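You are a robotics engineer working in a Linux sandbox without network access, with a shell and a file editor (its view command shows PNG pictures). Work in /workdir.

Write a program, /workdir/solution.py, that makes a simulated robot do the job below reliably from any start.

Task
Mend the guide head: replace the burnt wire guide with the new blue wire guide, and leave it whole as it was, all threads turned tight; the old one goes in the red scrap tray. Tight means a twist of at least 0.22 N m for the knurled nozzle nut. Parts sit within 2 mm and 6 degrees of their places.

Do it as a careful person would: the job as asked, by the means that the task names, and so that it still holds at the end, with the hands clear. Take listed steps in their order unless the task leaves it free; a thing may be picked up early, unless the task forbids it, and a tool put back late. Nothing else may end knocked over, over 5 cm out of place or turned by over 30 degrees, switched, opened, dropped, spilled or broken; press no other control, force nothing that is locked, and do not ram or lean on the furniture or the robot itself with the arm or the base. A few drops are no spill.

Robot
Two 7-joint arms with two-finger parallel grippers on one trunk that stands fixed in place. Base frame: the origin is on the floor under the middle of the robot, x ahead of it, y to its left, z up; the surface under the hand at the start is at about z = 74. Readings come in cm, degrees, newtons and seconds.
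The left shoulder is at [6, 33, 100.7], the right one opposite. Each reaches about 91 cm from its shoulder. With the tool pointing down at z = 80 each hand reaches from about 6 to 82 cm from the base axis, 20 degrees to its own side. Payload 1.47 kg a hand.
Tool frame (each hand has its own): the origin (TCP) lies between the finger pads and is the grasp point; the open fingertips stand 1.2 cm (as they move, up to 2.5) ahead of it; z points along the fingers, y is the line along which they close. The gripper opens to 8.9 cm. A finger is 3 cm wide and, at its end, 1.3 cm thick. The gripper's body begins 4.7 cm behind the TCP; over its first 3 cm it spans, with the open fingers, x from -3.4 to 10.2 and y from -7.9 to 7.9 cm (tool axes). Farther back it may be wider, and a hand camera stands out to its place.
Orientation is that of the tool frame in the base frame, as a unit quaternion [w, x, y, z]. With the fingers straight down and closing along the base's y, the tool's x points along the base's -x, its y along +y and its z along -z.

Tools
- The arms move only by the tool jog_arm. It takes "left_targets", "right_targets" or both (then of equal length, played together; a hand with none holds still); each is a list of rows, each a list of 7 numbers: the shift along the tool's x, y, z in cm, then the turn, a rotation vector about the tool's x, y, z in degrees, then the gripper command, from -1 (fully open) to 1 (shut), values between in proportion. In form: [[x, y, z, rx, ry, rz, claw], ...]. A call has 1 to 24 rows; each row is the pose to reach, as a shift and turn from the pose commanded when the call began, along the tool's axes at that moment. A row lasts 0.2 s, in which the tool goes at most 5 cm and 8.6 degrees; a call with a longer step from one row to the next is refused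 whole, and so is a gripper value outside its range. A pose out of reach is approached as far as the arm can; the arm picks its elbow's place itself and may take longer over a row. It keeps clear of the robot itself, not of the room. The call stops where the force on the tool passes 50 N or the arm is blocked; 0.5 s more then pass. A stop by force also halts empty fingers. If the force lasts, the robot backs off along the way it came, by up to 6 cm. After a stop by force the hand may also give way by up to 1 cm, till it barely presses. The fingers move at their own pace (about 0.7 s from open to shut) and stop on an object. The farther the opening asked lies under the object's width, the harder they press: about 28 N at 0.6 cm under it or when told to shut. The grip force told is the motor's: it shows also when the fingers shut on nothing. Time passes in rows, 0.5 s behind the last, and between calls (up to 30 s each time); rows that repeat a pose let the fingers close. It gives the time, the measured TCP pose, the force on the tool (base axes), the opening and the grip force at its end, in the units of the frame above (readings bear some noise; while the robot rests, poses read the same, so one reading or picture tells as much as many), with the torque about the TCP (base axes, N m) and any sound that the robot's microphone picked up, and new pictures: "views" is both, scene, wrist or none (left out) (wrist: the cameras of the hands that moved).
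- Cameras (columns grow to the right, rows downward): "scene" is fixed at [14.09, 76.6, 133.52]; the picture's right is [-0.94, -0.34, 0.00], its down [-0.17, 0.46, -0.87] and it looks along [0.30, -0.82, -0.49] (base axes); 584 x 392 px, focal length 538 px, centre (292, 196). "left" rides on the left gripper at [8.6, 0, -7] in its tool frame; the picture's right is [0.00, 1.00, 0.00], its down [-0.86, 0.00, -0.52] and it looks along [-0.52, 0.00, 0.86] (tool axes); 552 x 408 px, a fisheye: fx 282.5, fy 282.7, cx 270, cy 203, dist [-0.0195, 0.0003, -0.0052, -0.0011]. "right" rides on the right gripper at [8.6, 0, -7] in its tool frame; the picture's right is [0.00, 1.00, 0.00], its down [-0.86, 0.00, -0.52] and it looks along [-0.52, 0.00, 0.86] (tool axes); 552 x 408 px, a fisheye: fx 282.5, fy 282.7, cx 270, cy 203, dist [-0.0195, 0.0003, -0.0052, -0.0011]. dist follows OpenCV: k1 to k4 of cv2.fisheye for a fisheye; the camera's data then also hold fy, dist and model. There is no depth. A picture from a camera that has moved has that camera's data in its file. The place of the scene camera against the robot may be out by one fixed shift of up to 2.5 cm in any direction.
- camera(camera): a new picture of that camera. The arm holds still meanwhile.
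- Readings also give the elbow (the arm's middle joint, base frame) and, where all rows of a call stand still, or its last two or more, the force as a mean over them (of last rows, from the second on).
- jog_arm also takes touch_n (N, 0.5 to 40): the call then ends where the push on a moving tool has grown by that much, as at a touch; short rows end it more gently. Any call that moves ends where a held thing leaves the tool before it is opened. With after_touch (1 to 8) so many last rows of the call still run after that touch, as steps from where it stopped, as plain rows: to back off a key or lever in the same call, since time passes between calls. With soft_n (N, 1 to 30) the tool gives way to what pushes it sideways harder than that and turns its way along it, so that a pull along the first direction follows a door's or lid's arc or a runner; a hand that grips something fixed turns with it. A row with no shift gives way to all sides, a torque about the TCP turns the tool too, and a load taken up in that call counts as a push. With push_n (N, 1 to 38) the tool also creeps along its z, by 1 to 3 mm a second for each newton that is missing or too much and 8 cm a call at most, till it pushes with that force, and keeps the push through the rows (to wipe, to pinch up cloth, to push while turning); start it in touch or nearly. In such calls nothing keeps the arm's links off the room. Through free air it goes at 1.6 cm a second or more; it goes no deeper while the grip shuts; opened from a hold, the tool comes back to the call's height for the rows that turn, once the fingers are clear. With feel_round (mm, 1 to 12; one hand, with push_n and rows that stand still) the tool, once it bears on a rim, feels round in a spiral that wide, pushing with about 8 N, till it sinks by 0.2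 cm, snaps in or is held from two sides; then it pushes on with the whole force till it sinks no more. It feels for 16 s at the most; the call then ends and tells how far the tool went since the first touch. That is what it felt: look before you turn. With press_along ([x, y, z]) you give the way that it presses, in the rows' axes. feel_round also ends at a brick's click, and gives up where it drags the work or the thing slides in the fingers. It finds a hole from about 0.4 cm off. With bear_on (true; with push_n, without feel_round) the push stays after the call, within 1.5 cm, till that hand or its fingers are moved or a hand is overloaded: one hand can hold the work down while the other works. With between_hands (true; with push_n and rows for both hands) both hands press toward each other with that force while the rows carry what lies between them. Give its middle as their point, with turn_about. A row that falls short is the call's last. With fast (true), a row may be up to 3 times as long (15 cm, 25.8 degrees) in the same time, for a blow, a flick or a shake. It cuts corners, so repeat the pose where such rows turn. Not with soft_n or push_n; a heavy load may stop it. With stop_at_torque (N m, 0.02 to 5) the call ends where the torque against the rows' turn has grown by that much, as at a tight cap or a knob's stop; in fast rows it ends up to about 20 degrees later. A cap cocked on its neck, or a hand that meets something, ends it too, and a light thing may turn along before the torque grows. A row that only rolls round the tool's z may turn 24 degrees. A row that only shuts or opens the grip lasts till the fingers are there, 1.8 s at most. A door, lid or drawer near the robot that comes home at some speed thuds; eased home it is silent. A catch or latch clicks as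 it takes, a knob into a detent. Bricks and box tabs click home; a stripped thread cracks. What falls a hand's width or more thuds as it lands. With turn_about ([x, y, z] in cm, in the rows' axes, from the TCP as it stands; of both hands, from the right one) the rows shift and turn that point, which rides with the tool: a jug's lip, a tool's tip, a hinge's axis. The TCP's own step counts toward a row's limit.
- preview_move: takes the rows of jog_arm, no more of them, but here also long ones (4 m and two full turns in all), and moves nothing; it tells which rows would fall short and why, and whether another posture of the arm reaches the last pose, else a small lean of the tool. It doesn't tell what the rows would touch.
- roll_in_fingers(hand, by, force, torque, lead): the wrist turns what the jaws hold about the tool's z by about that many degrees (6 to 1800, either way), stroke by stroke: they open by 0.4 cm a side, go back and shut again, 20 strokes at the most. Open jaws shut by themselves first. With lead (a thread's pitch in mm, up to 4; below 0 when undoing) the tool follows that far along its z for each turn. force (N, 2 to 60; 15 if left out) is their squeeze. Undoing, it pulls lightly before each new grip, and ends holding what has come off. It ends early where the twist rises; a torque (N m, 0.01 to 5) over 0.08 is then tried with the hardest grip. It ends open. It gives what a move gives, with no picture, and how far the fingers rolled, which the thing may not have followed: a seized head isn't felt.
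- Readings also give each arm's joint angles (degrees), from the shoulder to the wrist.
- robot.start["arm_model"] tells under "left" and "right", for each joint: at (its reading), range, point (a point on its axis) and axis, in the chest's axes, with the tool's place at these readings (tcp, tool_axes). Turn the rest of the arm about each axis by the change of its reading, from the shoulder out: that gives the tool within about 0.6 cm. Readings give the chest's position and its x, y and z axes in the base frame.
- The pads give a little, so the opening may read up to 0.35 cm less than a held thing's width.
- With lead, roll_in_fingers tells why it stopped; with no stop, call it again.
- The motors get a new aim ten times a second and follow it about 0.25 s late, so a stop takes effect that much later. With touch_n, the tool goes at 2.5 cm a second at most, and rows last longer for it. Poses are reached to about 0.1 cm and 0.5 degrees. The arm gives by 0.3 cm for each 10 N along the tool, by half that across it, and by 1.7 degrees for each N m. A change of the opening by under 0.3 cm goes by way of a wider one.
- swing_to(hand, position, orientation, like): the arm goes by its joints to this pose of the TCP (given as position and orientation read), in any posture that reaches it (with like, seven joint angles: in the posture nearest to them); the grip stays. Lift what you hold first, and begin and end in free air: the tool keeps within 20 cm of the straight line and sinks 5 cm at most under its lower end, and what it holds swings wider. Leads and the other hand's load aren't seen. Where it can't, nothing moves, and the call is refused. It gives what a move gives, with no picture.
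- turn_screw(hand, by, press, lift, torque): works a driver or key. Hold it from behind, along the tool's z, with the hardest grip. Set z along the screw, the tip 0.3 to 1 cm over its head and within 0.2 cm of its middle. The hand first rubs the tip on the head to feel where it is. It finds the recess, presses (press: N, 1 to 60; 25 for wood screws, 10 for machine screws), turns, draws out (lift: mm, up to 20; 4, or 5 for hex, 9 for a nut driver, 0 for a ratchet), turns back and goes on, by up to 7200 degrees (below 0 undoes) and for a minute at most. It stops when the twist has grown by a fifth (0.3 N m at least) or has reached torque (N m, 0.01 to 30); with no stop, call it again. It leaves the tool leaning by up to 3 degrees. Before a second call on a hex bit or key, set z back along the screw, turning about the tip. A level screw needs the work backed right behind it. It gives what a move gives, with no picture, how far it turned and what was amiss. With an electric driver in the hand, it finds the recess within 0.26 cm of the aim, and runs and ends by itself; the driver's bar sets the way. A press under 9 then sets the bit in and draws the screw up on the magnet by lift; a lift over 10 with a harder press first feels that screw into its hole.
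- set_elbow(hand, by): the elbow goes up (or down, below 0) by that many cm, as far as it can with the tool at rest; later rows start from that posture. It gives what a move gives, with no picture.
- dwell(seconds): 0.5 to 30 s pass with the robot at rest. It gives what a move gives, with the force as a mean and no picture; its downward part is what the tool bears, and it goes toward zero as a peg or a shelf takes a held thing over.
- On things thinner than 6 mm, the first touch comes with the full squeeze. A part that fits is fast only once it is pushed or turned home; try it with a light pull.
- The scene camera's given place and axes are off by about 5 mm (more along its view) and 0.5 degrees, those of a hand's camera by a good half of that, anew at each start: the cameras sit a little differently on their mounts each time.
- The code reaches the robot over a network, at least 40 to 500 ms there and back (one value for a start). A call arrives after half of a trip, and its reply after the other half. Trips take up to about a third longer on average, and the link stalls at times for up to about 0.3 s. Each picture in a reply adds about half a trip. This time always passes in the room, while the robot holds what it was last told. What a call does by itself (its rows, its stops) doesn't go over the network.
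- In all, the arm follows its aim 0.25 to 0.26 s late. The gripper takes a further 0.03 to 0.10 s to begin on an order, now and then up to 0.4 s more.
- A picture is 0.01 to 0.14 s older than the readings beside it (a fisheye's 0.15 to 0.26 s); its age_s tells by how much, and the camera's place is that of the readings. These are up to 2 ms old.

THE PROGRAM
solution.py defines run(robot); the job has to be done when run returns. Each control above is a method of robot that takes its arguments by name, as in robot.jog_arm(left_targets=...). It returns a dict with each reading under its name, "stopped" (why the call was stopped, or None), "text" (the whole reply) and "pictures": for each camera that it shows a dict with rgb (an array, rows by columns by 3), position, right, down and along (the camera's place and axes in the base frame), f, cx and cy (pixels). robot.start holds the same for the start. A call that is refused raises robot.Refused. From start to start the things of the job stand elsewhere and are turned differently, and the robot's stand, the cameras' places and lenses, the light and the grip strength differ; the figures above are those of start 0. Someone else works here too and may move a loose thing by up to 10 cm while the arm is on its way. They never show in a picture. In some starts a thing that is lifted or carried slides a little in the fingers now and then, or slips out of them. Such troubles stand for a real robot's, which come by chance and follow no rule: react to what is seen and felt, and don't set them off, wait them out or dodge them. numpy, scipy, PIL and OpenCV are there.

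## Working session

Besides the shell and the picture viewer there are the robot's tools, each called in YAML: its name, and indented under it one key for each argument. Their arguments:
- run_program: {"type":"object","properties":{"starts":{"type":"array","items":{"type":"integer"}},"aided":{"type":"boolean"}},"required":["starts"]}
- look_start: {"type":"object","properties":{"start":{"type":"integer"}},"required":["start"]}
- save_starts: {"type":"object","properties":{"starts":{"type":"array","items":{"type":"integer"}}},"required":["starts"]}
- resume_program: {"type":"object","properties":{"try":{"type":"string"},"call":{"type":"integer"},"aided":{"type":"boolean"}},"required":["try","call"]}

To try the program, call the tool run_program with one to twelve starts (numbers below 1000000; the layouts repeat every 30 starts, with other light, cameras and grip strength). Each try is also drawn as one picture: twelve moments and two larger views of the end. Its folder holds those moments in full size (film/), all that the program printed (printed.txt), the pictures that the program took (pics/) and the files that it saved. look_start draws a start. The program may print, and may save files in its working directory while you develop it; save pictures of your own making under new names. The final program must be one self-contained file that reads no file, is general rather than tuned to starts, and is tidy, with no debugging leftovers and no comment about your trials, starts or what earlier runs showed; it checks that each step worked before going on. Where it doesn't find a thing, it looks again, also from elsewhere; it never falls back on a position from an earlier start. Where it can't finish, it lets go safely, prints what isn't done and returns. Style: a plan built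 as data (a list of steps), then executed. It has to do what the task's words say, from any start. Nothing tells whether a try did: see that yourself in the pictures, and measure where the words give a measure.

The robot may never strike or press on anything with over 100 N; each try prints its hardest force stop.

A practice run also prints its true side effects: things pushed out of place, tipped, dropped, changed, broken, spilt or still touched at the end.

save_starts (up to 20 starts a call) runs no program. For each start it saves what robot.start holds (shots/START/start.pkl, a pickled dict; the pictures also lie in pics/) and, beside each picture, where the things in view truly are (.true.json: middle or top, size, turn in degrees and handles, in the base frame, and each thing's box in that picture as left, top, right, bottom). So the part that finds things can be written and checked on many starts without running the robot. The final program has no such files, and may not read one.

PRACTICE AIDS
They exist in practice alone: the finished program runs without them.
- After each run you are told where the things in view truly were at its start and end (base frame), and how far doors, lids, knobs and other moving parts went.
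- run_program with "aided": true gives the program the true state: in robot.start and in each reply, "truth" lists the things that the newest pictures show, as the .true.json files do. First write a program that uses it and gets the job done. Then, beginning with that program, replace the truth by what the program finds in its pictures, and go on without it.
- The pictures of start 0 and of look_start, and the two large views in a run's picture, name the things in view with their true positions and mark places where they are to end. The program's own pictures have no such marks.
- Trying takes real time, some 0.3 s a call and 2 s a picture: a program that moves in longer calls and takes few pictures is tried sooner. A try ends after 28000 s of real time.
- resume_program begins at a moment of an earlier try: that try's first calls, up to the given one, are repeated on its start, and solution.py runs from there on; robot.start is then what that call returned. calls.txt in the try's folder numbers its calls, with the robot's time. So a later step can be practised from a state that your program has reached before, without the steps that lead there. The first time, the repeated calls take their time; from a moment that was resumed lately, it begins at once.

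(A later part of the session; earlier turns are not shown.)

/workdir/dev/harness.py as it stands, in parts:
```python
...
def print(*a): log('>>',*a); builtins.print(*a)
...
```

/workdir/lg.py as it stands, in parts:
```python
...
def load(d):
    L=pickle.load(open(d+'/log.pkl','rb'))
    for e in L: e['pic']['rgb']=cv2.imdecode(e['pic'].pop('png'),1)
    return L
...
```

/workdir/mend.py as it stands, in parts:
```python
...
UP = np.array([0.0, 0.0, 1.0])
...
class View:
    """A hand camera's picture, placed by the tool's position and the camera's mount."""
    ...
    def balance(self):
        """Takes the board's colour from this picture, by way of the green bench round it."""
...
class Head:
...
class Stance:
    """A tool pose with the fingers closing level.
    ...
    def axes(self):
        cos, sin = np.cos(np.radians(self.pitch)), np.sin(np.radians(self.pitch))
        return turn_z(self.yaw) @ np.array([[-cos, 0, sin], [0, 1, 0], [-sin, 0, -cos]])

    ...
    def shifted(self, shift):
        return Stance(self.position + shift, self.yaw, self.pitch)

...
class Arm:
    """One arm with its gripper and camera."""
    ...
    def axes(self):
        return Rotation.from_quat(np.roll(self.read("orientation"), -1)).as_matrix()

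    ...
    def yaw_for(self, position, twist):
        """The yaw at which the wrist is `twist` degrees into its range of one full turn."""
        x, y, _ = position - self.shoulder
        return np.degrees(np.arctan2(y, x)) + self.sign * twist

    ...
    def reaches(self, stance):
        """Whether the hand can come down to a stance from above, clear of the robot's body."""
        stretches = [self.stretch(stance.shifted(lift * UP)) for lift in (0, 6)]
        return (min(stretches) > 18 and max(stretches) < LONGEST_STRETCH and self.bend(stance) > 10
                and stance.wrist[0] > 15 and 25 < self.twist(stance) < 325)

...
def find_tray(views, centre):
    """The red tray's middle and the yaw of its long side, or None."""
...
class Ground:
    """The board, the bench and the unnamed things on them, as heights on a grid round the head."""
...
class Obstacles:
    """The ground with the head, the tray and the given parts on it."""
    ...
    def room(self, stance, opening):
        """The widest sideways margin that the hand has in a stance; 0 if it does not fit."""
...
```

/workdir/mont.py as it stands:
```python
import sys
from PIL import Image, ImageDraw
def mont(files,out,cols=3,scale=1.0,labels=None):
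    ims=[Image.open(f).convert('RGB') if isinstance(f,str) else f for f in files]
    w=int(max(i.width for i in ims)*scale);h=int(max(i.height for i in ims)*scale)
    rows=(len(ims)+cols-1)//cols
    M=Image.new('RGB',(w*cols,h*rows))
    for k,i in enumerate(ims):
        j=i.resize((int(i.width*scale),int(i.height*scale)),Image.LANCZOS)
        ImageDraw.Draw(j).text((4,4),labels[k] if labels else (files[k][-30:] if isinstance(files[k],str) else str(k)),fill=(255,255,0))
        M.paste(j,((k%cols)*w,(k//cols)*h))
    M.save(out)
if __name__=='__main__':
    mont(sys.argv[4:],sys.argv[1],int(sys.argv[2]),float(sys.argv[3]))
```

run_program:
  starts: [200,201,202,203,204,205,206,207,208,209]

```text
start 200: the program ran to its end; ended at 1050 s after 649 calls; force stops 0; side effects: none; picture: runs/026_start200/film.png
truly, at the start (base frame, cm): blue wire guide middle [67.4, 3.3, 76.4], turned 34.0 degrees; jet nozzle middle [53.0, 8.0, 85.3], turned -90.0 degrees; knurled nozzle nut middle [53.0, 8.0, 83.3], turned -90.0 degrees; red scrap tray top [51.0, -9.0, 75.4], turned -90.0 degrees; guide head middle [53.0, 8.0, 78.9], turned -90.0 degrees; red scrap tray middle [51.0, -9.0, 76.2], turned -90.0 degrees; guide kit board middle [57.0, 8.0, 75.4], turned -90.0 degrees
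truly, at the end (base frame, cm): jet nozzle middle [52.9, 8.0, 85.3], turned -92.0 degrees; knurled nozzle nut middle [52.9, 8.0, 83.3], turned 115.0 degrees; burnt wire guide middle [50.8, -9.2, 76.8], turned -102.0 degrees; red scrap tray top [51.0, -9.0, 75.4], turned -90.0 degrees; guide head middle [52.9, 8.0, 78.9], turned -91.0 degrees; guide kit board middle [57.0, 8.0, 75.4], turned -90.0 degrees; red scrap tray middle [51.0, -9.0, 76.2], turned -90.0 degrees; blue parts case middle [49.0, -41.0, 74.8], turned -8.0 degrees; guide head leaflet middle [89.5, 1.9, 87.3], turned -74.0 degrees; brown mailer left front ear middle [45.1, -60.0, 74.1], turned to -0.0 degrees (shut 90.0, open 0.0); brown mailer left inner wall middle [53.1, -52.6, 74.1], turned to 0.0 degrees (shut 90.0, open 0.0); brown mailer left wall top middle [53.1, -55.8, 74.1], turned to 0.0 degrees (shut 90.0, open 0.0)
truly, parts that move: brown mailer left front ear turns from 90 (shut) to 0 (open) degrees: -0 at the start, -0 to -0 on the way, -0 at the end; brown mailer left inner wall turns from 90 (shut) to 0 (open) degrees: 0 at the start, 0 to 0 on the way, 0 at the end; brown mailer left wall top turns from 90 (shut) to 0 (open) degrees: 0 at the start, 0 to 0 on the way, 0 at the end
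The nut bears 0.37 N m.
Done: the new guide is in the head and the burnt one in the tray.

start 201: the program ran to its end; ended at 834 s after 587 calls; force stops 0; side effects: none; picture: runs/026_start201/film.png
truly, at the start (base frame, cm): blue wire guide middle [46.5, 11.2, 76.4], turned -23.0 degrees; jet nozzle middle [38.0, 18.0, 85.3], turned -90.0 degrees; knurled nozzle nut middle [38.0, 18.0, 83.3], turned -90.0 degrees; red scrap tray top [47.6, -4.9, 75.4], turned -134.0 degrees; red scrap tray middle [47.6, -4.9, 76.2], turned -134.0 degrees; guide head middle [38.0, 18.0, 78.9], turned -90.0 degrees; guide kit board middle [42.0, 18.0, 75.4], turned -90.0 degrees; guide head leaflet middle [75.1, 6.2, 87.3], turned -104.0 degrees; red parts case middle [48.0, -30.5, 74.8], turned 7.0 degrees
truly, at the end (base frame, cm): jet nozzle middle [38.0, 18.1, 85.3], turned -93.0 degrees; knurled nozzle nut middle [38.0, 18.0, 83.3], turned 80.0 degrees; burnt wire guide middle [47.8, -5.6, 76.8], turned 0.0 degrees; red scrap tray top [47.6, -4.9, 75.4], turned -134.0 degrees; guide head middle [38.0, 18.0, 78.9], turned -91.0 degrees; guide kit board middle [42.0, 18.0, 75.4], turned -90.0 degrees; red scrap tray middle [47.6, -4.9, 76.2], turned -134.0 degrees; brown mailer left front ear middle [30.1, -50.0, 74.1], turned to -0.0 degrees (shut 90.0, open 0.0); brown mailer left wall top middle [38.1, -45.8, 74.1], turned to 0.0 degrees (shut 90.0, open 0.0); brown mailer left inner wall middle [38.1, -42.6, 74.1], turned to 0.0 degrees (shut 90.0, open 0.0); brown mailer left outer wall middle [38.1, -49.0, 74.1], turned to -0.0 degrees (shut 90.0, open 0.0); blue parts case middle [34.0, -31.0, 74.8], turned -8.0 degrees; brown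 mailer front wall middle [30.0, -61.0, 74.1], turned to -0.0 degrees (shut 90.0, open 0.0); brown mailer left back ear middle [46.1, -50.0, 74.1], turned to 0.0 degrees (shut 90.0, open 0.0); brown mailer middle [38.1, -61.0, 74.1], turned -90.0 degrees; guide head leaflet middle [75.1, 6.2, 87.3], turned -104.0 degrees
truly, parts that move: brown mailer left front ear turns from 90 (shut) to 0 (open) degrees: -0 at the start, -0 to -0 on the way, -0 at the end; brown mailer left wall top turns from 90 (shut) to 0 (open) degrees: 0 at the start, 0 to 0 on the way, 0 at the end; brown mailer left inner wall turns from 90 (shut) to 0 (open) degrees: 0 at the start, 0 to 0 on the way, 0 at the end; brown mailer left outer wall turns from 90 (shut) to 0 (open) degrees: -0 at the start, -0 to -0 on the way, -0 at the end; brown mailer front wall turns from 90 (shut) to 0 (open) degrees: -0 at the start, -0 to -0 on the way, -0 at the end; brown mailer left back ear turns from 90 (shut) to 0 (open) degrees: 0 at the start, 0 to 0 on the way, 0 at the end; brown mailer back wall turns from 90 (shut) to 0 (open) degrees: -0 at the start, -0 to -0 on the way, -0 at the end
The nut bears 0.32 N m.
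Done: the new guide is in the head and the burnt one in the tray.

start 202: the program ran to its end; ended at 1153 s after 774 calls; force stops 0; side effects: none; picture: runs/026_start202/film.png
truly, at the start (base frame, cm): blue wire guide middle [55.9, -8.4, 76.4], turned -80.0 degrees; jet nozzle middle [38.0, 3.0, 85.3], turned -90.0 degrees; knurled nozzle nut middle [38.0, 3.0, 83.3], turned -90.0 degrees; red scrap tray top [45.5, -18.0, 75.4], turned -7.0 degrees; red scrap tray middle [45.5, -18.0, 76.2], turned -7.0 degrees; guide head middle [38.0, 3.0, 78.9], turned -90.0 degrees; guide kit board middle [42.0, 3.0, 75.4], turned -90.0 degrees; guide head leaflet middle [71.1, -4.7, 87.3], turned -92.0 degrees; red parts case middle [48.0, -45.5, 74.8], turned 7.0 degrees; blue parts case middle [34.0, -46.0, 74.8], turned -8.0 degrees
truly, at the end (base frame, cm): jet nozzle middle [38.0, 3.1, 85.3], turned -94.0 degrees; knurled nozzle nut middle [38.0, 3.1, 83.3], turned -93.0 degrees; burnt wire guide middle [45.7, -18.2, 76.8], turned -11.0 degrees; red scrap tray top [45.5, -18.0, 75.4], turned -7.0 degrees; guide head middle [38.0, 3.1, 78.9], turned -92.0 degrees; guide kit board middle [42.0, 3.0, 75.4], turned -90.0 degrees; red scrap tray middle [45.5, -18.0, 76.2], turned -7.0 degrees; blue parts case middle [34.0, -46.0, 74.8], turned -8.0 degrees; guide head leaflet middle [71.1, -4.7, 87.3], turned -92.0 degrees; brown mailer left inner wall middle [38.1, -57.6, 74.1], turned to 0.0 degrees (shut 90.0, open 0.0); brown mailer left wall top middle [38.1, -60.7, 74.1], turned to 0.0 degrees (shut 90.0, open 0.0); red parts case middle [48.0, -45.5, 74.8], turned 7.0 degrees; brown mailer left front ear middle [30.1, -65.0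, 74.1], turned to -0.0 degrees (shut 90.0, open 0.0); brown mailer left outer wall middle [38.1, -64.0, 74.1], turned to -0.0 degrees (shut 90.0, open 0.0)
truly, parts that move: brown mailer left inner wall turns from 90 (shut) to 0 (open) degrees: 0 at the start, 0 to 0 on the way, 0 at the end; brown mailer left wall top turns from 90 (shut) to 0 (open) degrees: 0 at the start, 0 to 0 on the way, 0 at the end; brown mailer left front ear turns from 90 (shut) to 0 (open) degrees: -0 at the start, -0 to -0 on the way, -0 at the end; brown mailer left outer wall turns from 90 (shut) to 0 (open) degrees: -0 at the start, -0 to -0 on the way, -0 at the end
The nut bears 0.29 N m.
Done: the new guide is in the head and the burnt one in the tray.

start 203: the program ran to its end; ended at 1165 s after 813 calls; force stops 0; side effects: none; picture: runs/026_start203/film.png
truly, at the start (base frame, cm): blue wire guide middle [29.9, 9.6, 76.4], turned 15.0 degrees; jet nozzle middle [38.0, 8.0, 85.3], turned -90.0 degrees; knurled nozzle nut middle [38.0, 8.0, 83.3], turned -90.0 degrees; red scrap tray top [40.4, -10.4, 75.4], turned 80.0 degrees; red scrap tray middle [40.4, -10.4, 76.2], turned 80.0 degrees; guide head middle [38.0, 8.0, 78.9], turned -90.0 degrees; guide kit board middle [42.0, 8.0, 75.4], turned -90.0 degrees; guide head leaflet middle [74.9, -5.4, 87.3], turned -74.0 degrees; red parts case middle [48.0, -40.5, 74.8], turned 7.0 degrees; blue parts case middle [34.0, -41.0, 74.8], turned -8.0 degrees
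truly, at the end (base frame, cm): jet nozzle middle [38.0, 8.0, 85.3], turned -145.0 degrees; knurled nozzle nut middle [38.0, 7.9, 83.3], turned 25.0 degrees; burnt wire guide middle [40.4, -10.5, 76.8], turned -120.0 degrees; red scrap tray top [40.4, -10.4, 75.4], turned 80.0 degrees; guide head middle [38.0, 7.9, 78.9], turned -92.0 degrees; guide kit board middle [42.0, 8.0, 75.4], turned -90.0 degrees; red scrap tray middle [40.4, -10.4, 76.2], turned 80.0 degrees; blue parts case middle [34.0, -41.0, 74.8], turned -8.0 degrees; brown mailer left inner wall middle [38.1, -52.6, 74.1], turned to 0.0 degrees (shut 90.0, open 0.0); brown mailer left wall top middle [38.1, -55.7, 74.1], turned to 0.0 degrees (shut 90.0, open 0.0); brown mailer left front ear middle [30.1, -60.0, 74.1], turned to -0.0 degrees (shut 90.0, open 0.0); brown mailer left outer wall middle [38.1, -59.0, 74.1], turned to -0.0 degrees (shut 90.0, open 0.0); red parts case middle [48.0, -40.5, 74.8], turned 7.0 degrees; brown mailer left back ear middle [46.1, -59.9, 74.1], turned to 0.0 degrees (shut 90.0, open 0.0); guide head leaflet middle [74.9, -5.4, 87.3], turned -74.0 degrees; brown mailer front wall middle [30.0, -71.0, 74.1], turned to -0.0 degrees (shut 90.0, open 0.0)
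truly, parts that move: brown mailer left inner wall turns from 90 (shut) to 0 (open) degrees: 0 at the start, 0 to 0 on the way, 0 at the end; brown mailer left wall top turns from 90 (shut) to 0 (open) degrees: 0 at the start, 0 to 0 on the way, 0 at the end; brown mailer left front ear turns from 90 (shut) to 0 (open) degrees: -0 at the start, -0 to -0 on the way, -0 at the end; brown mailer left outer wall turns from 90 (shut) to 0 (open) degrees: -0 at the start, -0 to -0 on the way, -0 at the end; brown mailer left back ear turns from 90 (shut) to 0 (open) degrees: 0 at the start, 0 to 0 on the way, 0 at the end; brown mailer front wall turns from 90 (shut) to 0 (open) degrees: -0 at the start, -0 to -0 on the way, -0 at the end
set aside jet nozzle: the part left the fingers
fit retaining ring: the part left the fingers
The nut bears 0.28 N m.
Done: the new guide is in the head and the burnt one in the tray.

start 204: the program ran to its end; ended at 1155 s after 745 calls; force stops 0; side effects: none; picture: runs/026_start204/film.png
truly, at the start (base frame, cm): blue wire guide middle [56.2, -1.0, 76.4], turned 102.0 degrees; jet nozzle middle [53.0, 8.0, 85.3], turned -90.0 degrees; knurled nozzle nut middle [53.0, 8.0, 83.3], turned -90.0 degrees; red scrap tray top [51.0, -9.0, 75.4], turned -90.0 degrees; red scrap tray middle [51.0, -9.0, 76.2], turned -90.0 degrees; guide head middle [53.0, 8.0, 78.9], turned -90.0 degrees; guide kit board middle [57.0, 8.0, 75.4], turned -90.0 degrees; blue parts case middle [49.0, -41.0, 74.8], turned -8.0 degrees
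truly, at the end (base frame, cm): jet nozzle middle [53.0, 8.1, 85.3], turned -78.0 degrees; knurled nozzle nut middle [53.0, 8.0, 83.3], turned 21.0 degrees; burnt wire guide middle [51.0, -9.0, 76.8], turned -105.0 degrees; red scrap tray top [51.0, -9.0, 75.4], turned -90.0 degrees; guide head middle [53.0, 8.0, 78.9], turned -92.0 degrees; guide kit board middle [57.0, 8.0, 75.4], turned -90.0 degrees; red scrap tray middle [51.0, -9.0, 76.2], turned -90.0 degrees; guide head leaflet middle [87.9, 8.0, 87.3], turned -79.0 degrees; blue parts case middle [49.0, -41.0, 74.8], turned -8.0 degrees; brown mailer left front ear middle [45.1, -59.9, 74.1], turned to -0.0 degrees (shut 90.0, open 0.0); brown mailer left inner wall middle [53.1, -52.6, 74.1], turned to 0.0 degrees (shut 90.0, open 0.0); brown mailer left wall top middle [53.1, -55.7, 74.1], turned to 0.0 degrees (shut 90.0, open 0.0)
truly, parts that move: brown mailer left front ear turns from 90 (shut) to 0 (open) degrees: -0 at the start, -0 to -0 on the way, -0 at the end; brown mailer left inner wall turns from 90 (shut) to 0 (open) degrees: 0 at the start, 0 to 0 on the way, 0 at the end; brown mailer left wall top turns from 90 (shut) to 0 (open) degrees: 0 at the start, 0 to 0 on the way, 0 at the end
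The nut bears 0.28 N m.
Done: the new guide is in the head and the burnt one in the tray.

start 205: the program ran to its end; ended at 1120 s after 645 calls; force stops 0; side effects: none; picture: runs/026_start205/film.png
truly, at the start (base frame, cm): blue wire guide middle [48.5, 8.9, 76.4], turned 135.0 degrees; jet nozzle middle [33.0, 18.0, 85.3], turned -90.0 degrees; knurled nozzle nut middle [33.0, 18.0, 83.3], turned -90.0 degrees; red scrap tray top [37.3, 1.2, 75.4], turned -92.0 degrees; red scrap tray middle [37.3, 1.2, 76.2], turned -92.0 degrees; guide head middle [33.0, 18.0, 78.9], turned -90.0 degrees; guide kit board middle [37.0, 18.0, 75.4], turned -90.0 degrees
truly, at the end (base frame, cm): jet nozzle middle [33.0, 18.0, 85.3], turned -94.0 degrees; knurled nozzle nut middle [32.9, 18.0, 83.3], turned 80.0 degrees; burnt wire guide middle [37.4, 1.1, 76.8], turned -107.0 degrees; red scrap tray top [37.3, 1.2, 75.4], turned -92.0 degrees; guide head middle [32.9, 18.0, 78.9], turned -92.0 degrees; guide kit board middle [37.0, 18.0, 75.4], turned -90.0 degrees; red scrap tray middle [37.3, 1.2, 76.2], turned -92.0 degrees; brown mailer left wall top middle [33.1, -45.8, 74.1], turned to 0.0 degrees (shut 90.0, open 0.0); brown mailer left front ear middle [25.1, -50.0, 74.1], turned to -0.0 degrees (shut 90.0, open 0.0); brown mailer left inner wall middle [33.1, -42.6, 74.1], turned to 0.0 degrees (shut 90.0, open 0.0); brown mailer left outer wall middle [33.1, -49.0, 74.1], turned to -0.0 degrees (shut 90.0, open 0.0); blue parts case middle [29.0, -31.0, 74.8], turned -8.0 degrees; brown mailer left back ear middle [41.1, -49.9, 74.1], turned to 0.0 degrees (shut 90.0, open 0.0); brown mailer front wall middle [25.0, -61.0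, 74.1], turned to -0.0 degrees (shut 90.0, open 0.0); brown mailer middle [33.1, -61.0, 74.1], turned -90.0 degrees; red parts case middle [43.0, -30.5, 74.8], turned 7.0 degrees
truly, parts that move: brown mailer left wall top turns from 90 (shut) to 0 (open) degrees: 0 at the start, 0 to 0 on the way, 0 at the end; brown mailer left front ear turns from 90 (shut) to 0 (open) degrees: -0 at the start, -0 to -0 on the way, -0 at the end; brown mailer left inner wall turns from 90 (shut) to 0 (open) degrees: 0 at the start, 0 to 0 on the way, 0 at the end; brown mailer left outer wall turns from 90 (shut) to 0 (open) degrees: -0 at the start, -0 to -0 on the way, -0 at the end; brown mailer left back ear turns from 90 (shut) to 0 (open) degrees: 0 at the start, 0 to 0 on the way, 0 at the end; brown mailer front wall turns from 90 (shut) to 0 (open) degrees: -0 at the start, -0 to -0 on the way, -0 at the end; brown mailer back wall turns from 90 (shut) to 0 (open) degrees: -0 at the start, -0 to -0 on the way, -0 at the end; brown mailer left lid wing turns from 90 (shut) to 0 (open) degrees: 0 at the start, 0 to 0 on the way, 0 at the end
The nut bears 0.31 N m.
Done: the new guide is in the head and the burnt one in the tray.

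start 206: the program ran to its end; ended at 874 s after 549 calls; force stops 0; side effects: none; picture: runs/026_start206/film.png
truly, at the start (base frame, cm): blue wire guide middle [41.1, -6.3, 76.4], turned 50.0 degrees; jet nozzle middle [33.0, 3.0, 85.3], turned -90.0 degrees; knurled nozzle nut middle [33.0, 3.0, 83.3], turned -90.0 degrees; red scrap tray top [51.7, -6.7, 75.4], turned 18.0 degrees; guide head middle [33.0, 3.0, 78.9], turned -90.0 degrees; guide kit board middle [37.0, 3.0, 75.4], turned -90.0 degrees; red scrap tray middle [51.7, -6.7, 76.2], turned 18.0 degrees
truly, at the end (base frame, cm): blue wire guide middle [33.1, 3.1, 82.8], turned 87.0 degrees; jet nozzle middle [33.0, 3.1, 85.3], turned 119.0 degrees; knurled nozzle nut middle [33.0, 3.1, 83.3], turned 30.0 degrees; burnt wire guide middle [52.1, -7.1, 76.8], turned -158.0 degrees; red scrap tray top [51.7, -6.7, 75.4], turned 18.0 degrees; guide head middle [33.0, 3.1, 78.9], turned -91.0 degrees; guide kit board middle [37.0, 3.0, 75.4], turned -90.0 degrees; red scrap tray middle [51.7, -6.7, 76.2], turned 18.0 degrees; guide head leaflet middle [72.1, 5.5, 87.3], turned -94.0 degrees
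The nut bears 0.31 N m.
Done: the new guide is in the head and the burnt one in the tray.

start 207: the program ran to its end; ended at 670 s after 365 calls; force stops 0; side effects: none; picture: runs/026_start207/film.png
truly, at the start (base frame, cm): blue wire guide middle [54.0, -10.7, 76.4], turned 76.0 degrees; jet nozzle middle [38.0, -2.0, 85.3], turned -90.0 degrees; knurled nozzle nut middle [38.0, -2.0, 83.3], turned -90.0 degrees; red scrap tray top [51.5, -25.0, 75.4], turned -136.0 degrees; guide head middle [38.0, -2.0, 78.9], turned -90.0 degrees; guide kit board middle [42.0, -2.0, 75.4], turned -90.0 degrees; red scrap tray middle [51.5, -25.0, 76.2], turned -136.0 degrees; blue parts case middle [34.0, -51.0, 74.8], turned -8.0 degrees; red parts case middle [48.0, -50.5, 74.8], turned 7.0 degrees
truly, at the end (base frame, cm): blue wire guide middle [54.0, -10.7, 76.4], turned 76.0 degrees; retaining ring middle [40.5, 14.7, 75.5], turned -155.0 degrees; jet nozzle middle [38.1, -15.0, 76.4], turned -54.0 degrees; knurled nozzle nut middle [49.5, -2.0, 76.3], turned -4.0 degrees; burnt wire guide middle [49.0, 7.1, 76.4], turned -75.0 degrees; red scrap tray top [51.5, -25.0, 75.4], turned -136.0 degrees; guide head middle [38.0, -2.0, 78.9], turned -90.0 degrees; guide kit board middle [42.0, -2.0, 75.4], turned -90.0 degrees; blue parts case middle [34.0, -51.0, 74.8], turned -8.0 degrees; red scrap tray middle [51.5, -25.0, 76.2], turned -136.0 degrees; red parts case middle [48.0, -50.5, 74.8], turned 7.0 degrees; brown mailer left inner wall middle [38.1, -62.6, 74.1], turned to 0.0 degrees (shut 90.0, open 0.0); brown mailer left wall top middle [38.1, -65.7, 74.1], turned to 0.0 degrees (shut 90.0, open 0.0); brown mailer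 left front ear middle [30.1, -70.0, 74.1], turned to -0.0 degrees (shut 90.0, open 0.0); brown mailer left outer wall middle [38.1, -69.0, 74.1], turned to -0.0 degrees (shut 90.0, open 0.0)
truly, parts that move: brown mailer left inner wall turns from 90 (shut) to 0 (open) degrees: 0 at the start, 0 to 0 on the way, 0 at the end; brown mailer left wall top turns from 90 (shut) to 0 (open) degrees: 0 at the start, 0 to 0 on the way, 0 at the end; brown mailer left front ear turns from 90 (shut) to 0 (open) degrees: -0 at the start, -0 to -0 on the way, -0 at the end; brown mailer left outer wall turns from 90 (shut) to 0 (open) degrees: -0 at the start, -0 to -0 on the way, -0 at the end
set aside retaining ring: the part left the fingers
scrap burnt wire guide: the red tray is out of reach
scrap burnt wire guide: the red tray is out of reach
scrap burnt wire guide: the red tray is out of reach
scrap burnt wire guide: the red tray is out of reach
Not done: scrap burnt wire guide; fit blue wire guide; fit retaining ring; fit jet nozzle; fit nozzle nut; tighten nozzle nut

start 208: the program ran to its end; ended at 1167 s after 688 calls; force stops 0; side effects: none; picture: runs/026_start208/film.png
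truly, at the start (base frame, cm): blue wire guide middle [41.5, -5.4, 76.4], turned -84.0 degrees; jet nozzle middle [33.0, -2.0, 85.3], turned -90.0 degrees; knurled nozzle nut middle [33.0, -2.0, 83.3], turned -90.0 degrees; red scrap tray top [53.9, -16.7, 75.1], turned -77.0 degrees; red scrap tray middle [54.1, -16.7, 76.0], turned -77.0 degrees; guide head middle [33.0, -2.0, 78.9], turned -90.0 degrees; guide kit board middle [37.0, -2.0, 75.4], turned -90.0 degrees; guide head leaflet middle [70.8, -14.2, 87.3], turned -88.0 degrees; red parts case middle [43.0, -50.5, 74.8], turned 7.0 degrees
truly, at the end (base frame, cm): blue wire guide middle [32.9, -2.1, 82.8], turned -74.0 degrees; jet nozzle middle [32.9, -2.1, 85.3], turned -89.0 degrees; knurled nozzle nut middle [32.9, -2.1, 83.3], turned 49.0 degrees; burnt wire guide middle [56.2, -18.2, 75.8], turned -83.0 degrees; red scrap tray top [54.2, -16.7, 75.1], turned -77.0 degrees; guide head middle [32.9, -2.1, 78.9], turned -91.0 degrees; guide kit board middle [37.0, -2.0, 75.4], turned -90.0 degrees; red scrap tray middle [54.3, -16.7, 75.9], turned -77.0 degrees; guide head leaflet middle [70.8, -14.2, 87.3], turned -88.0 degrees
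set aside retaining ring: the part left the fingers
fit nozzle nut: the part left the fingers
fit nozzle nut: the fingers touched something beside the nozzle nut
The nut bears 0.32 N m.
Done: the new guide is in the head and the burnt one in the tray.

start 209: the program ran to its end; ended at 1097 s after 638 calls; force stops 0; side effects: none; picture: runs/026_start209/film.png
truly, at the start (base frame, cm): blue wire guide middle [52.7, 5.4, 76.4], turned -77.0 degrees; jet nozzle middle [38.0, 18.0, 85.3], turned -90.0 degrees; knurled nozzle nut middle [38.0, 18.0, 83.3], turned -90.0 degrees; red scrap tray top [36.0, 1.0, 75.4], turned -90.0 degrees; guide head middle [38.0, 18.0, 78.9], turned -90.0 degrees; red scrap tray middle [36.0, 1.0, 76.2], turned -90.0 degrees; guide kit board middle [42.0, 18.0, 75.4], turned -90.0 degrees
truly, at the end (base frame, cm): jet nozzle middle [38.0, 18.1, 85.3], turned -93.0 degrees; knurled nozzle nut middle [38.0, 18.0, 83.3], turned 81.0 degrees; burnt wire guide middle [35.9, 0.9, 76.8], turned -111.0 degrees; red scrap tray top [36.0, 1.0, 75.4], turned -90.0 degrees; guide head middle [38.0, 18.0, 78.9], turned -92.0 degrees; guide kit board middle [42.0, 18.0, 75.4], turned -90.0 degrees; red scrap tray middle [36.0, 1.0, 76.2], turned -90.0 degrees; brown mailer left front ear middle [30.1, -50.0, 74.1], turned to -0.0 degrees (shut 90.0, open 0.0); brown mailer left wall top middle [38.1, -45.7, 74.1], turned to 0.0 degrees (shut 90.0, open 0.0); brown mailer left inner wall middle [38.1, -42.6, 74.1], turned to 0.0 degrees (shut 90.0, open 0.0); brown mailer left outer wall middle [38.1, -49.0, 74.1], turned to -0.0 degrees (shut 90.0, open 0.0); blue parts case middle [34.0, -31.0, 74.8],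 turned -8.0 degrees; brown mailer front wall middle [30.0, -61.0, 74.1], turned to -0.0 degrees (shut 90.0, open 0.0); brown mailer left back ear middle [46.1, -49.9, 74.1], turned to 0.0 degrees (shut 90.0, open 0.0); brown mailer middle [38.1, -61.0, 74.1], turned -90.0 degrees; red parts case middle [48.0, -30.5, 74.8], turned 7.0 degrees
truly, parts that move: brown mailer left front ear turns from 90 (shut) to 0 (open) degrees: -0 at the start, -0 to -0 on the way, -0 at the end; brown mailer left wall top turns from 90 (shut) to 0 (open) degrees: 0 at the start, 0 to 0 on the way, 0 at the end; brown mailer left inner wall turns from 90 (shut) to 0 (open) degrees: 0 at the start, 0 to 0 on the way, 0 at the end; brown mailer left outer wall turns from 90 (shut) to 0 (open) degrees: -0 at the start, -0 to -0 on the way, -0 at the end; brown mailer front wall turns from 90 (shut) to 0 (open) degrees: -0 at the start, -0 to -0 on the way, -0 at the end; brown mailer left back ear turns from 90 (shut) to 0 (open) degrees: 0 at the start, 0 to 0 on the way, 0 at the end; brown mailer back wall turns from 90 (shut) to 0 (open) degrees: -0 at the start, -0 to -0 on the way, -0 at the end
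fit retaining ring: the retaining ring is not where it was
The nut bears 0.33 N m.
Done: the new guide is in the head and the burnt one in the tray.
```

View /workdir/runs/026_start207/film.png

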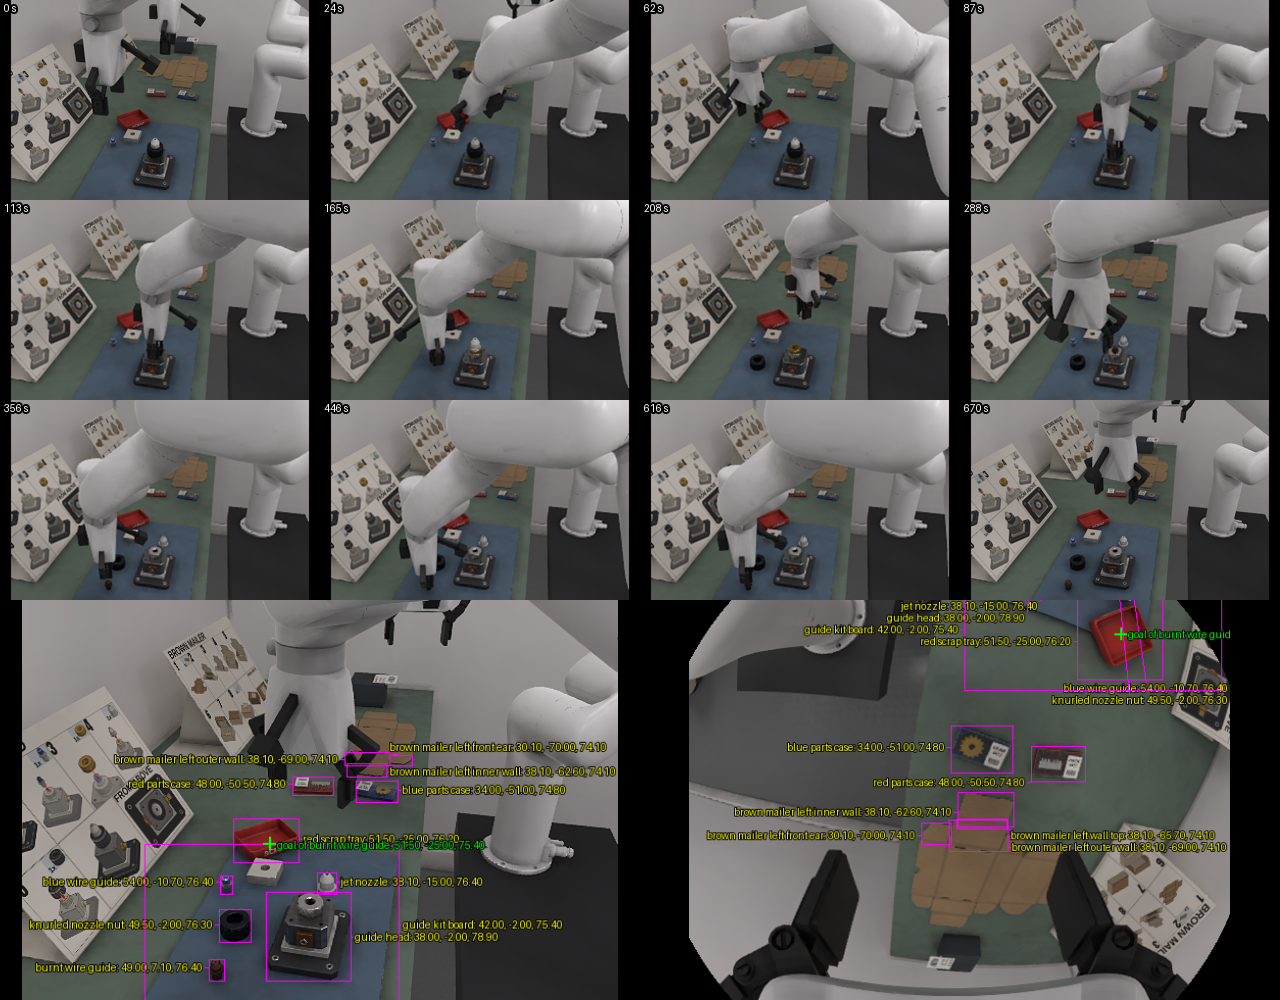

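View /workdir/runs/026_start208/film.png

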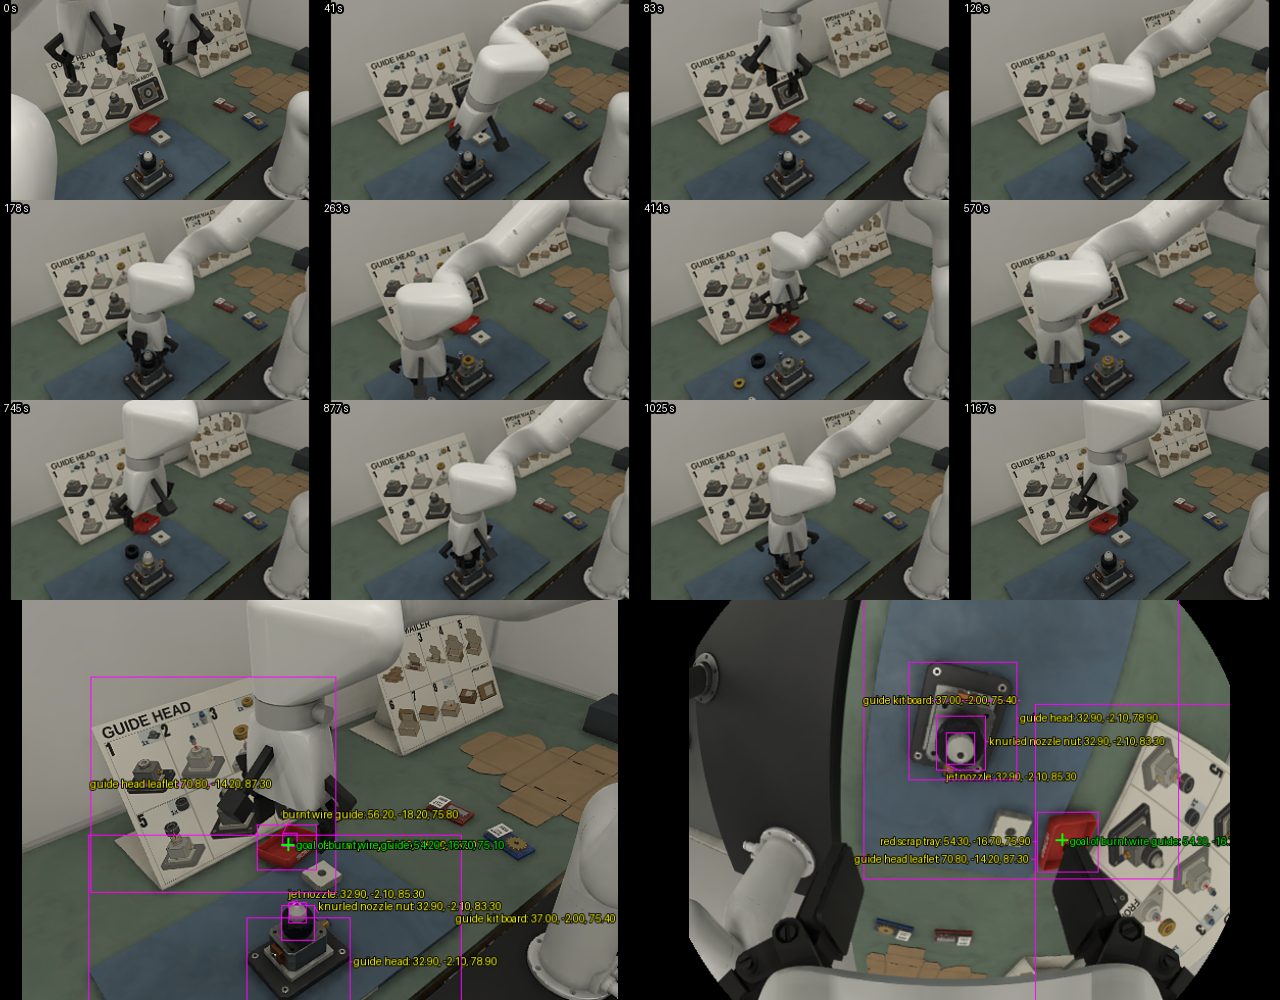

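```bash
cd /workdir; ls runs/026_start207 runs/026_start207/pics | head -30; ls shots | tr '\n' ' '; cat tab.py; cat lc.py
```

```text
runs/026_start207:
calls.txt
film
film.png
pics
printed.txt
solution.py

runs/026_start207/pics:
000_left.json
000_left.png
000_right.json
000_right.png
000_scene.json
000_scene.png
003_left.json
003_left.png
006_left.json
006_left.png
009_left.json
009_left.png
011_left.json
011_left.png
014_left.json
014_left.png
016_left.json
016_left.png
019_left.json
019_left.png
022_left.json
0 1 10 11 12 13 14 15 16 17 18 19 2 20 21 22 23 24 25 26 27 28 29 3 4 5 6 7 8 9 import json,pickle,sys,glob,os
for s in sorted(int(x) for x in os.listdir('shots')):
    T={}
    for c in ['scene','left','right']:
        for t in json.load(open(f'shots/{s}/pics/000_{c}.true.json'))['things']:
            if 'centre' in t: T[t['name']]=t
    d=pickle.load(open(f'shots/{s}/start.pkl','rb'))
    print(s,'L',d['left_position'],'R',d['right_position'], 'scene', d['pictures']['scene']['position'])
    print('   ',' | '.join(f"{n[:14]} {t['centre']} y{t['yaw']} t{t['tilt']}" for n,t in T.items() if 'case' not in n))
from mend import *
import pickle,re
from PIL import Image
from mont import mont
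np.set_printoptions(precision=2,suppress=True,linewidth=200)
KEYS={'knurled':NUT,'jet':NOZZLE,'retaining':RING,'burnt':OLD_GUIDE,'blue':NEW_GUIDE}
class R: pass
def load(d):
    st,calls=pickle.load(open(f'runs/{d}/calls.pkl','rb')); T=open(f'runs/{d}/out.txt').read()
    side='left' if 'take left' in T else 'right'
    r=R(); r.start=st; arm=Arm(r,side)
    m=re.search(r'\[(\d+)\] head \[(.*?)\] (\S+) moved .* n \d+ \[(.*?)\]',T); ncal=int(m[1])
    head=Head(np.array(m[2].split(),float),float(m[3])); mount=arm.mount+np.array(m[4].split(),float)
    V={}; truth={}; TR={}
    for i,(n,k,c) in enumerate(calls):
        for t in c.get('truth') or []:
            if 'centre' in t and not any(x in t['name'] for x in('case','board','leaf')): truth[t['name'].split()[0]]=t
        if side in c['pictures']: V[i+1]=(c['pictures'][side],np.array(c[side+'_position'])); TR[i+1]=dict(truth)
    def mk(i,bc=None):
        P,p=V[i]; v=View({**P,'rgb':cv2.imdecode(P['png'],1)},p,mount,bc); v.truth=TR[i]; v.n=i; return v
    bc=mk([i for i in V if i<=ncal][-7]).balance()
    r.head,r.arm,r.calls,r.ids,r.view,r.T=head,arm,calls,list(V),lambda i: mk(i,bc),T
    r.before=lambda n,k=3: [r.view(i) for i in [i for i in V if i<=n][-k:]]
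    return r
def overlay(v,part,pose,half=2.8,size=260,draw=True,field=None):
    c=pose.at(part.height/2); uv=v.project(c); s=size/(2*half*v.picture['f']/np.linalg.norm(c-v.origin))
    src=(255*(v.rgb/255)**0.7).astype(np.uint8) if field is None else np.dstack([(255*field).clip(0,255).astype(np.uint8)]*3)
    M=np.array([[s,0,size/2-s*uv[0]],[0,s,size/2-s*uv[1]]]); im=cv2.warpAffine(src,M,(size,size),flags=cv2.INTER_CUBIC)
    if draw:
        E,T,S,C=visible_shape(part,pose,v.origin)
        for q in (v.project(c+E)-uv)*s+size/2: cv2.circle(im,tuple(int(x) for x in q.round()),1,(255,0,0),-1)
    return im
def grid(rows,f):
    w=max(len(r) for r in rows); Image.fromarray(np.vstack([np.hstack(r+[r[0]*0]*(w-len(r))) for r in rows])).save(f)
```

```bash
cd /workdir; cat runs/026_start207/pics/003_left.json; ls runs/026_start207/pics | grep png | tr '\n' ' '; cat > lp.py <<'E'
from mend import *
import json,glob,pickle
from PIL import Image
np.set_printoptions(precision=2,suppress=True,linewidth=200)
def pic(f):
    P=json.load(open(f[:-4]+'.json')); P={k:(np.array(v) if isinstance(v,list) else v) for k,v in P.items()}
    P['rgb']=np.array(Image.open(f).convert('RGB')); return P
def views(run,side):
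    V={int(f.split('/')[-1].split('_')[0]):f for f in glob.glob(f'runs/{run}/pics/*_{side}.png')}
    def mk(i,bc=None):
        P=pic(V[i]); return View(P,P['position'],np.zeros(6),bc)
    return sorted(V),mk
class R: pass
def arm(side):
    r=R(); r.start=pickle.load(open('shots/0/start.pkl','rb')); return Arm(r,side)
E
cat > t4.py <<'E'
from lp import *
ids,mk=views('026_start207','left'); bc=mk(ids[2]).balance(); V=[mk(i,bc) for i in ids[2:6]]
head=Head(np.array([38,-2,75.]),0.); tray=find_tray(V,head.foot); print(tray)
g=Ground(V,head,tray,{}); ob=Obstacles(g,head,tray,{})
Image.fromarray(((ob.heights-73.5)*20).clip(0,255).astype(np.uint8)).resize((722,722),0).save('/tmp/h.png')
for side in ('left','right'):
    a=arm(side)
    for pitch in range(-45,31,15):
        out=[]
        for yaw in a.yaw_for(tray[0],50)+np.arange(0,360,15):
            s=Stance(np.zeros(3),yaw,pitch); s=s.shifted(tray[0]+2.3*UP-2.5*s.axes[:,2])
            out.append(('R' if a.reaches(s) else '.')+str(int(ob.room(s,2.9)*4)))
        print(side,pitch,' '.join(out))
E
python3 t4.py
```

```text
{"position": [33.17, -0.55, 105.87], "right": [-0.0321, 0.9995, 0.0034], "down": [0.8577, 0.0257, 0.5136], "along": [0.5132, 0.0194, -0.8581], "f": 282.5, "cx": 270.0, "cy": 203.0, "fy": 282.7, "dist": [-0.0195, 0.0003, -0.0052, -0.0011], "model": "fisheye", "age_s": 0.236}000_left.png 000_right.png 000_scene.png 003_left.png 006_left.png 009_left.png 011_left.png 014_left.png 016_left.png 019_left.png 022_left.png 028_left.png 033_left.png 038_left.png 048_left.png 054_left.png 131_left.png 135_left.png 158_left.png 162_left.png 182_left.png 184_left.png 187_left.png 189_left.png 191_left.png 197_left.png 201_left.png 206_left.png 214_left.png 218_left.png 238_left.png 242_left.png 246_left.png 255_left.png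 257_left.png 260_left.png 262_left.png 264_left.png 273_left.png 276_left.png 297_left.png 299_left.png 301_left.png 304_left.png 306_left.png 315_left.png 318_left.png 334_left.png 338_left.png 342_left.png 351_left.png 353_left.png 355_left.png 357_left.png 359_left.png 368_left.png 371_left.png 387_left.png 391_left.png 395_left.png 404_left.png 406_left.png 408_left.png 410_left.png 412_left.png [array([ 51.19, -24.56,  75.  ]), 45.0]
left -45 .0 .0 .0 .0 R0 R0 R0 .0 .0 .0 .0 R0 R0 R0 .0 .0 .0 .0 .0 .0 .0 .0 .0 .0
left -30 .0 .0 .0 .0 R0 R0 R0 R0 R1 R0 R0 R0 R0 R0 .0 .0 .0 .0 .0 .0 .0 .0 .0 .0
left -15 .0 .0 .0 .0 R0 R0 R0 R0 R0 R0 R0 R0 R0 R0 .0 .0 .0 .0 .0 .0 .0 .0 .0 .0
left 0 .0 .0 .0 .0 .0 .0 .0 .0 .0 .0 .0 .0 .0 .0 .0 .0 .0 .0 .0 .0 .1 .0 .0 .0
left 15 R0 R0 .0 .0 .0 .0 .0 .0 .0 .0 .0 .0 .0 .0 .0 .0 R0 R0 R0 .1 .2 .6 .4 R0
left 30 R0 R0 .0 .0 .0 .0 .0 .0 .0 .0 .0 .0 .0 .0 .0 .0 R0 R0 R0 .0 .1 .2 .2 R0
right -45 R0 R0 .0 .0 .0 .0 R0 R0 R0 R0 R0 R0 R0 .0 .0 .0 .0 .0 .0 R0 R0 R0 R0 R0
right -30 R0 R0 .0 .0 .0 .0 R0 R0 R0 R0 R0 R0 R0 R0 .0 .0 .0 .0 R0 R0 R0 R0 R0 R0
right -15 R0 R0 .0 .0 .0 .0 R0 R0 R0 R0 R0 R0 R0 R0 R0 R0 R0 R0 R0 R0 R0 R0 R0 R0
right 0 R0 R0 .0 .0 .0 .0 R0 R0 R0 R0 R0 R0 R0 R0 R0 R0 R0 R0 R0 R0 R0 R0 R1 R0
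right 15 R4 R1 .0 .0 .0 .0 R0 R0 R0 R0 R0 R0 R0 R0 R0 R0 R0 R0 R0 R0 R0 R1 R2 R4
right 30 R2 R1 .0 .0 .0 .0 R0 R0 R0 R0 R0 R0 R0 R0 R0 R0 R0 R0 R0 R0 R0 R0 R0 R2
```

View /tmp/h.png

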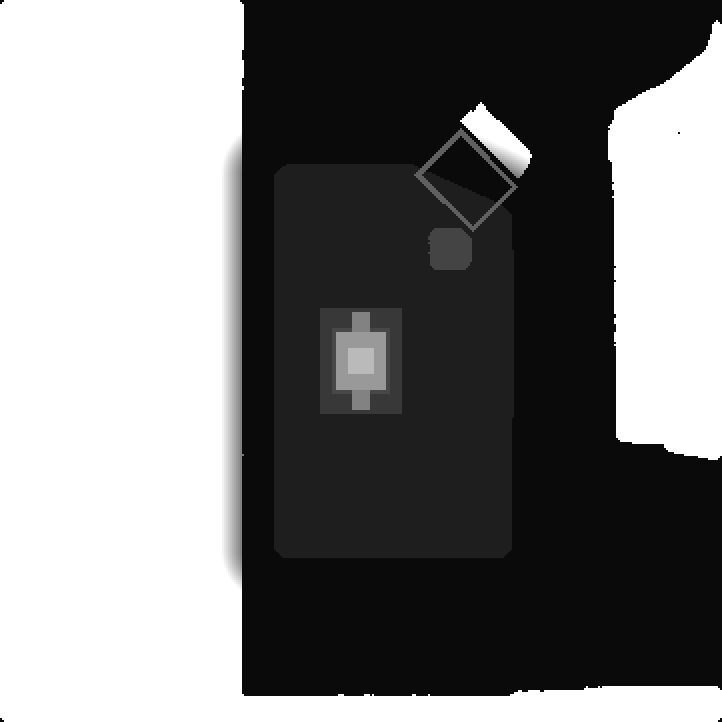

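```bash
cd /workdir; python3 -c "
from PIL import Image
import numpy as np
I=[np.array(Image.open(f'runs/026_start207/pics/{i:03d}_left.png').convert('RGB')) for i in (6,9,11,14)]
Image.fromarray(np.vstack([np.hstack(I[:2]),np.hstack(I[2:])])).save('/tmp/v.png')"
```

```text
(no output)
```

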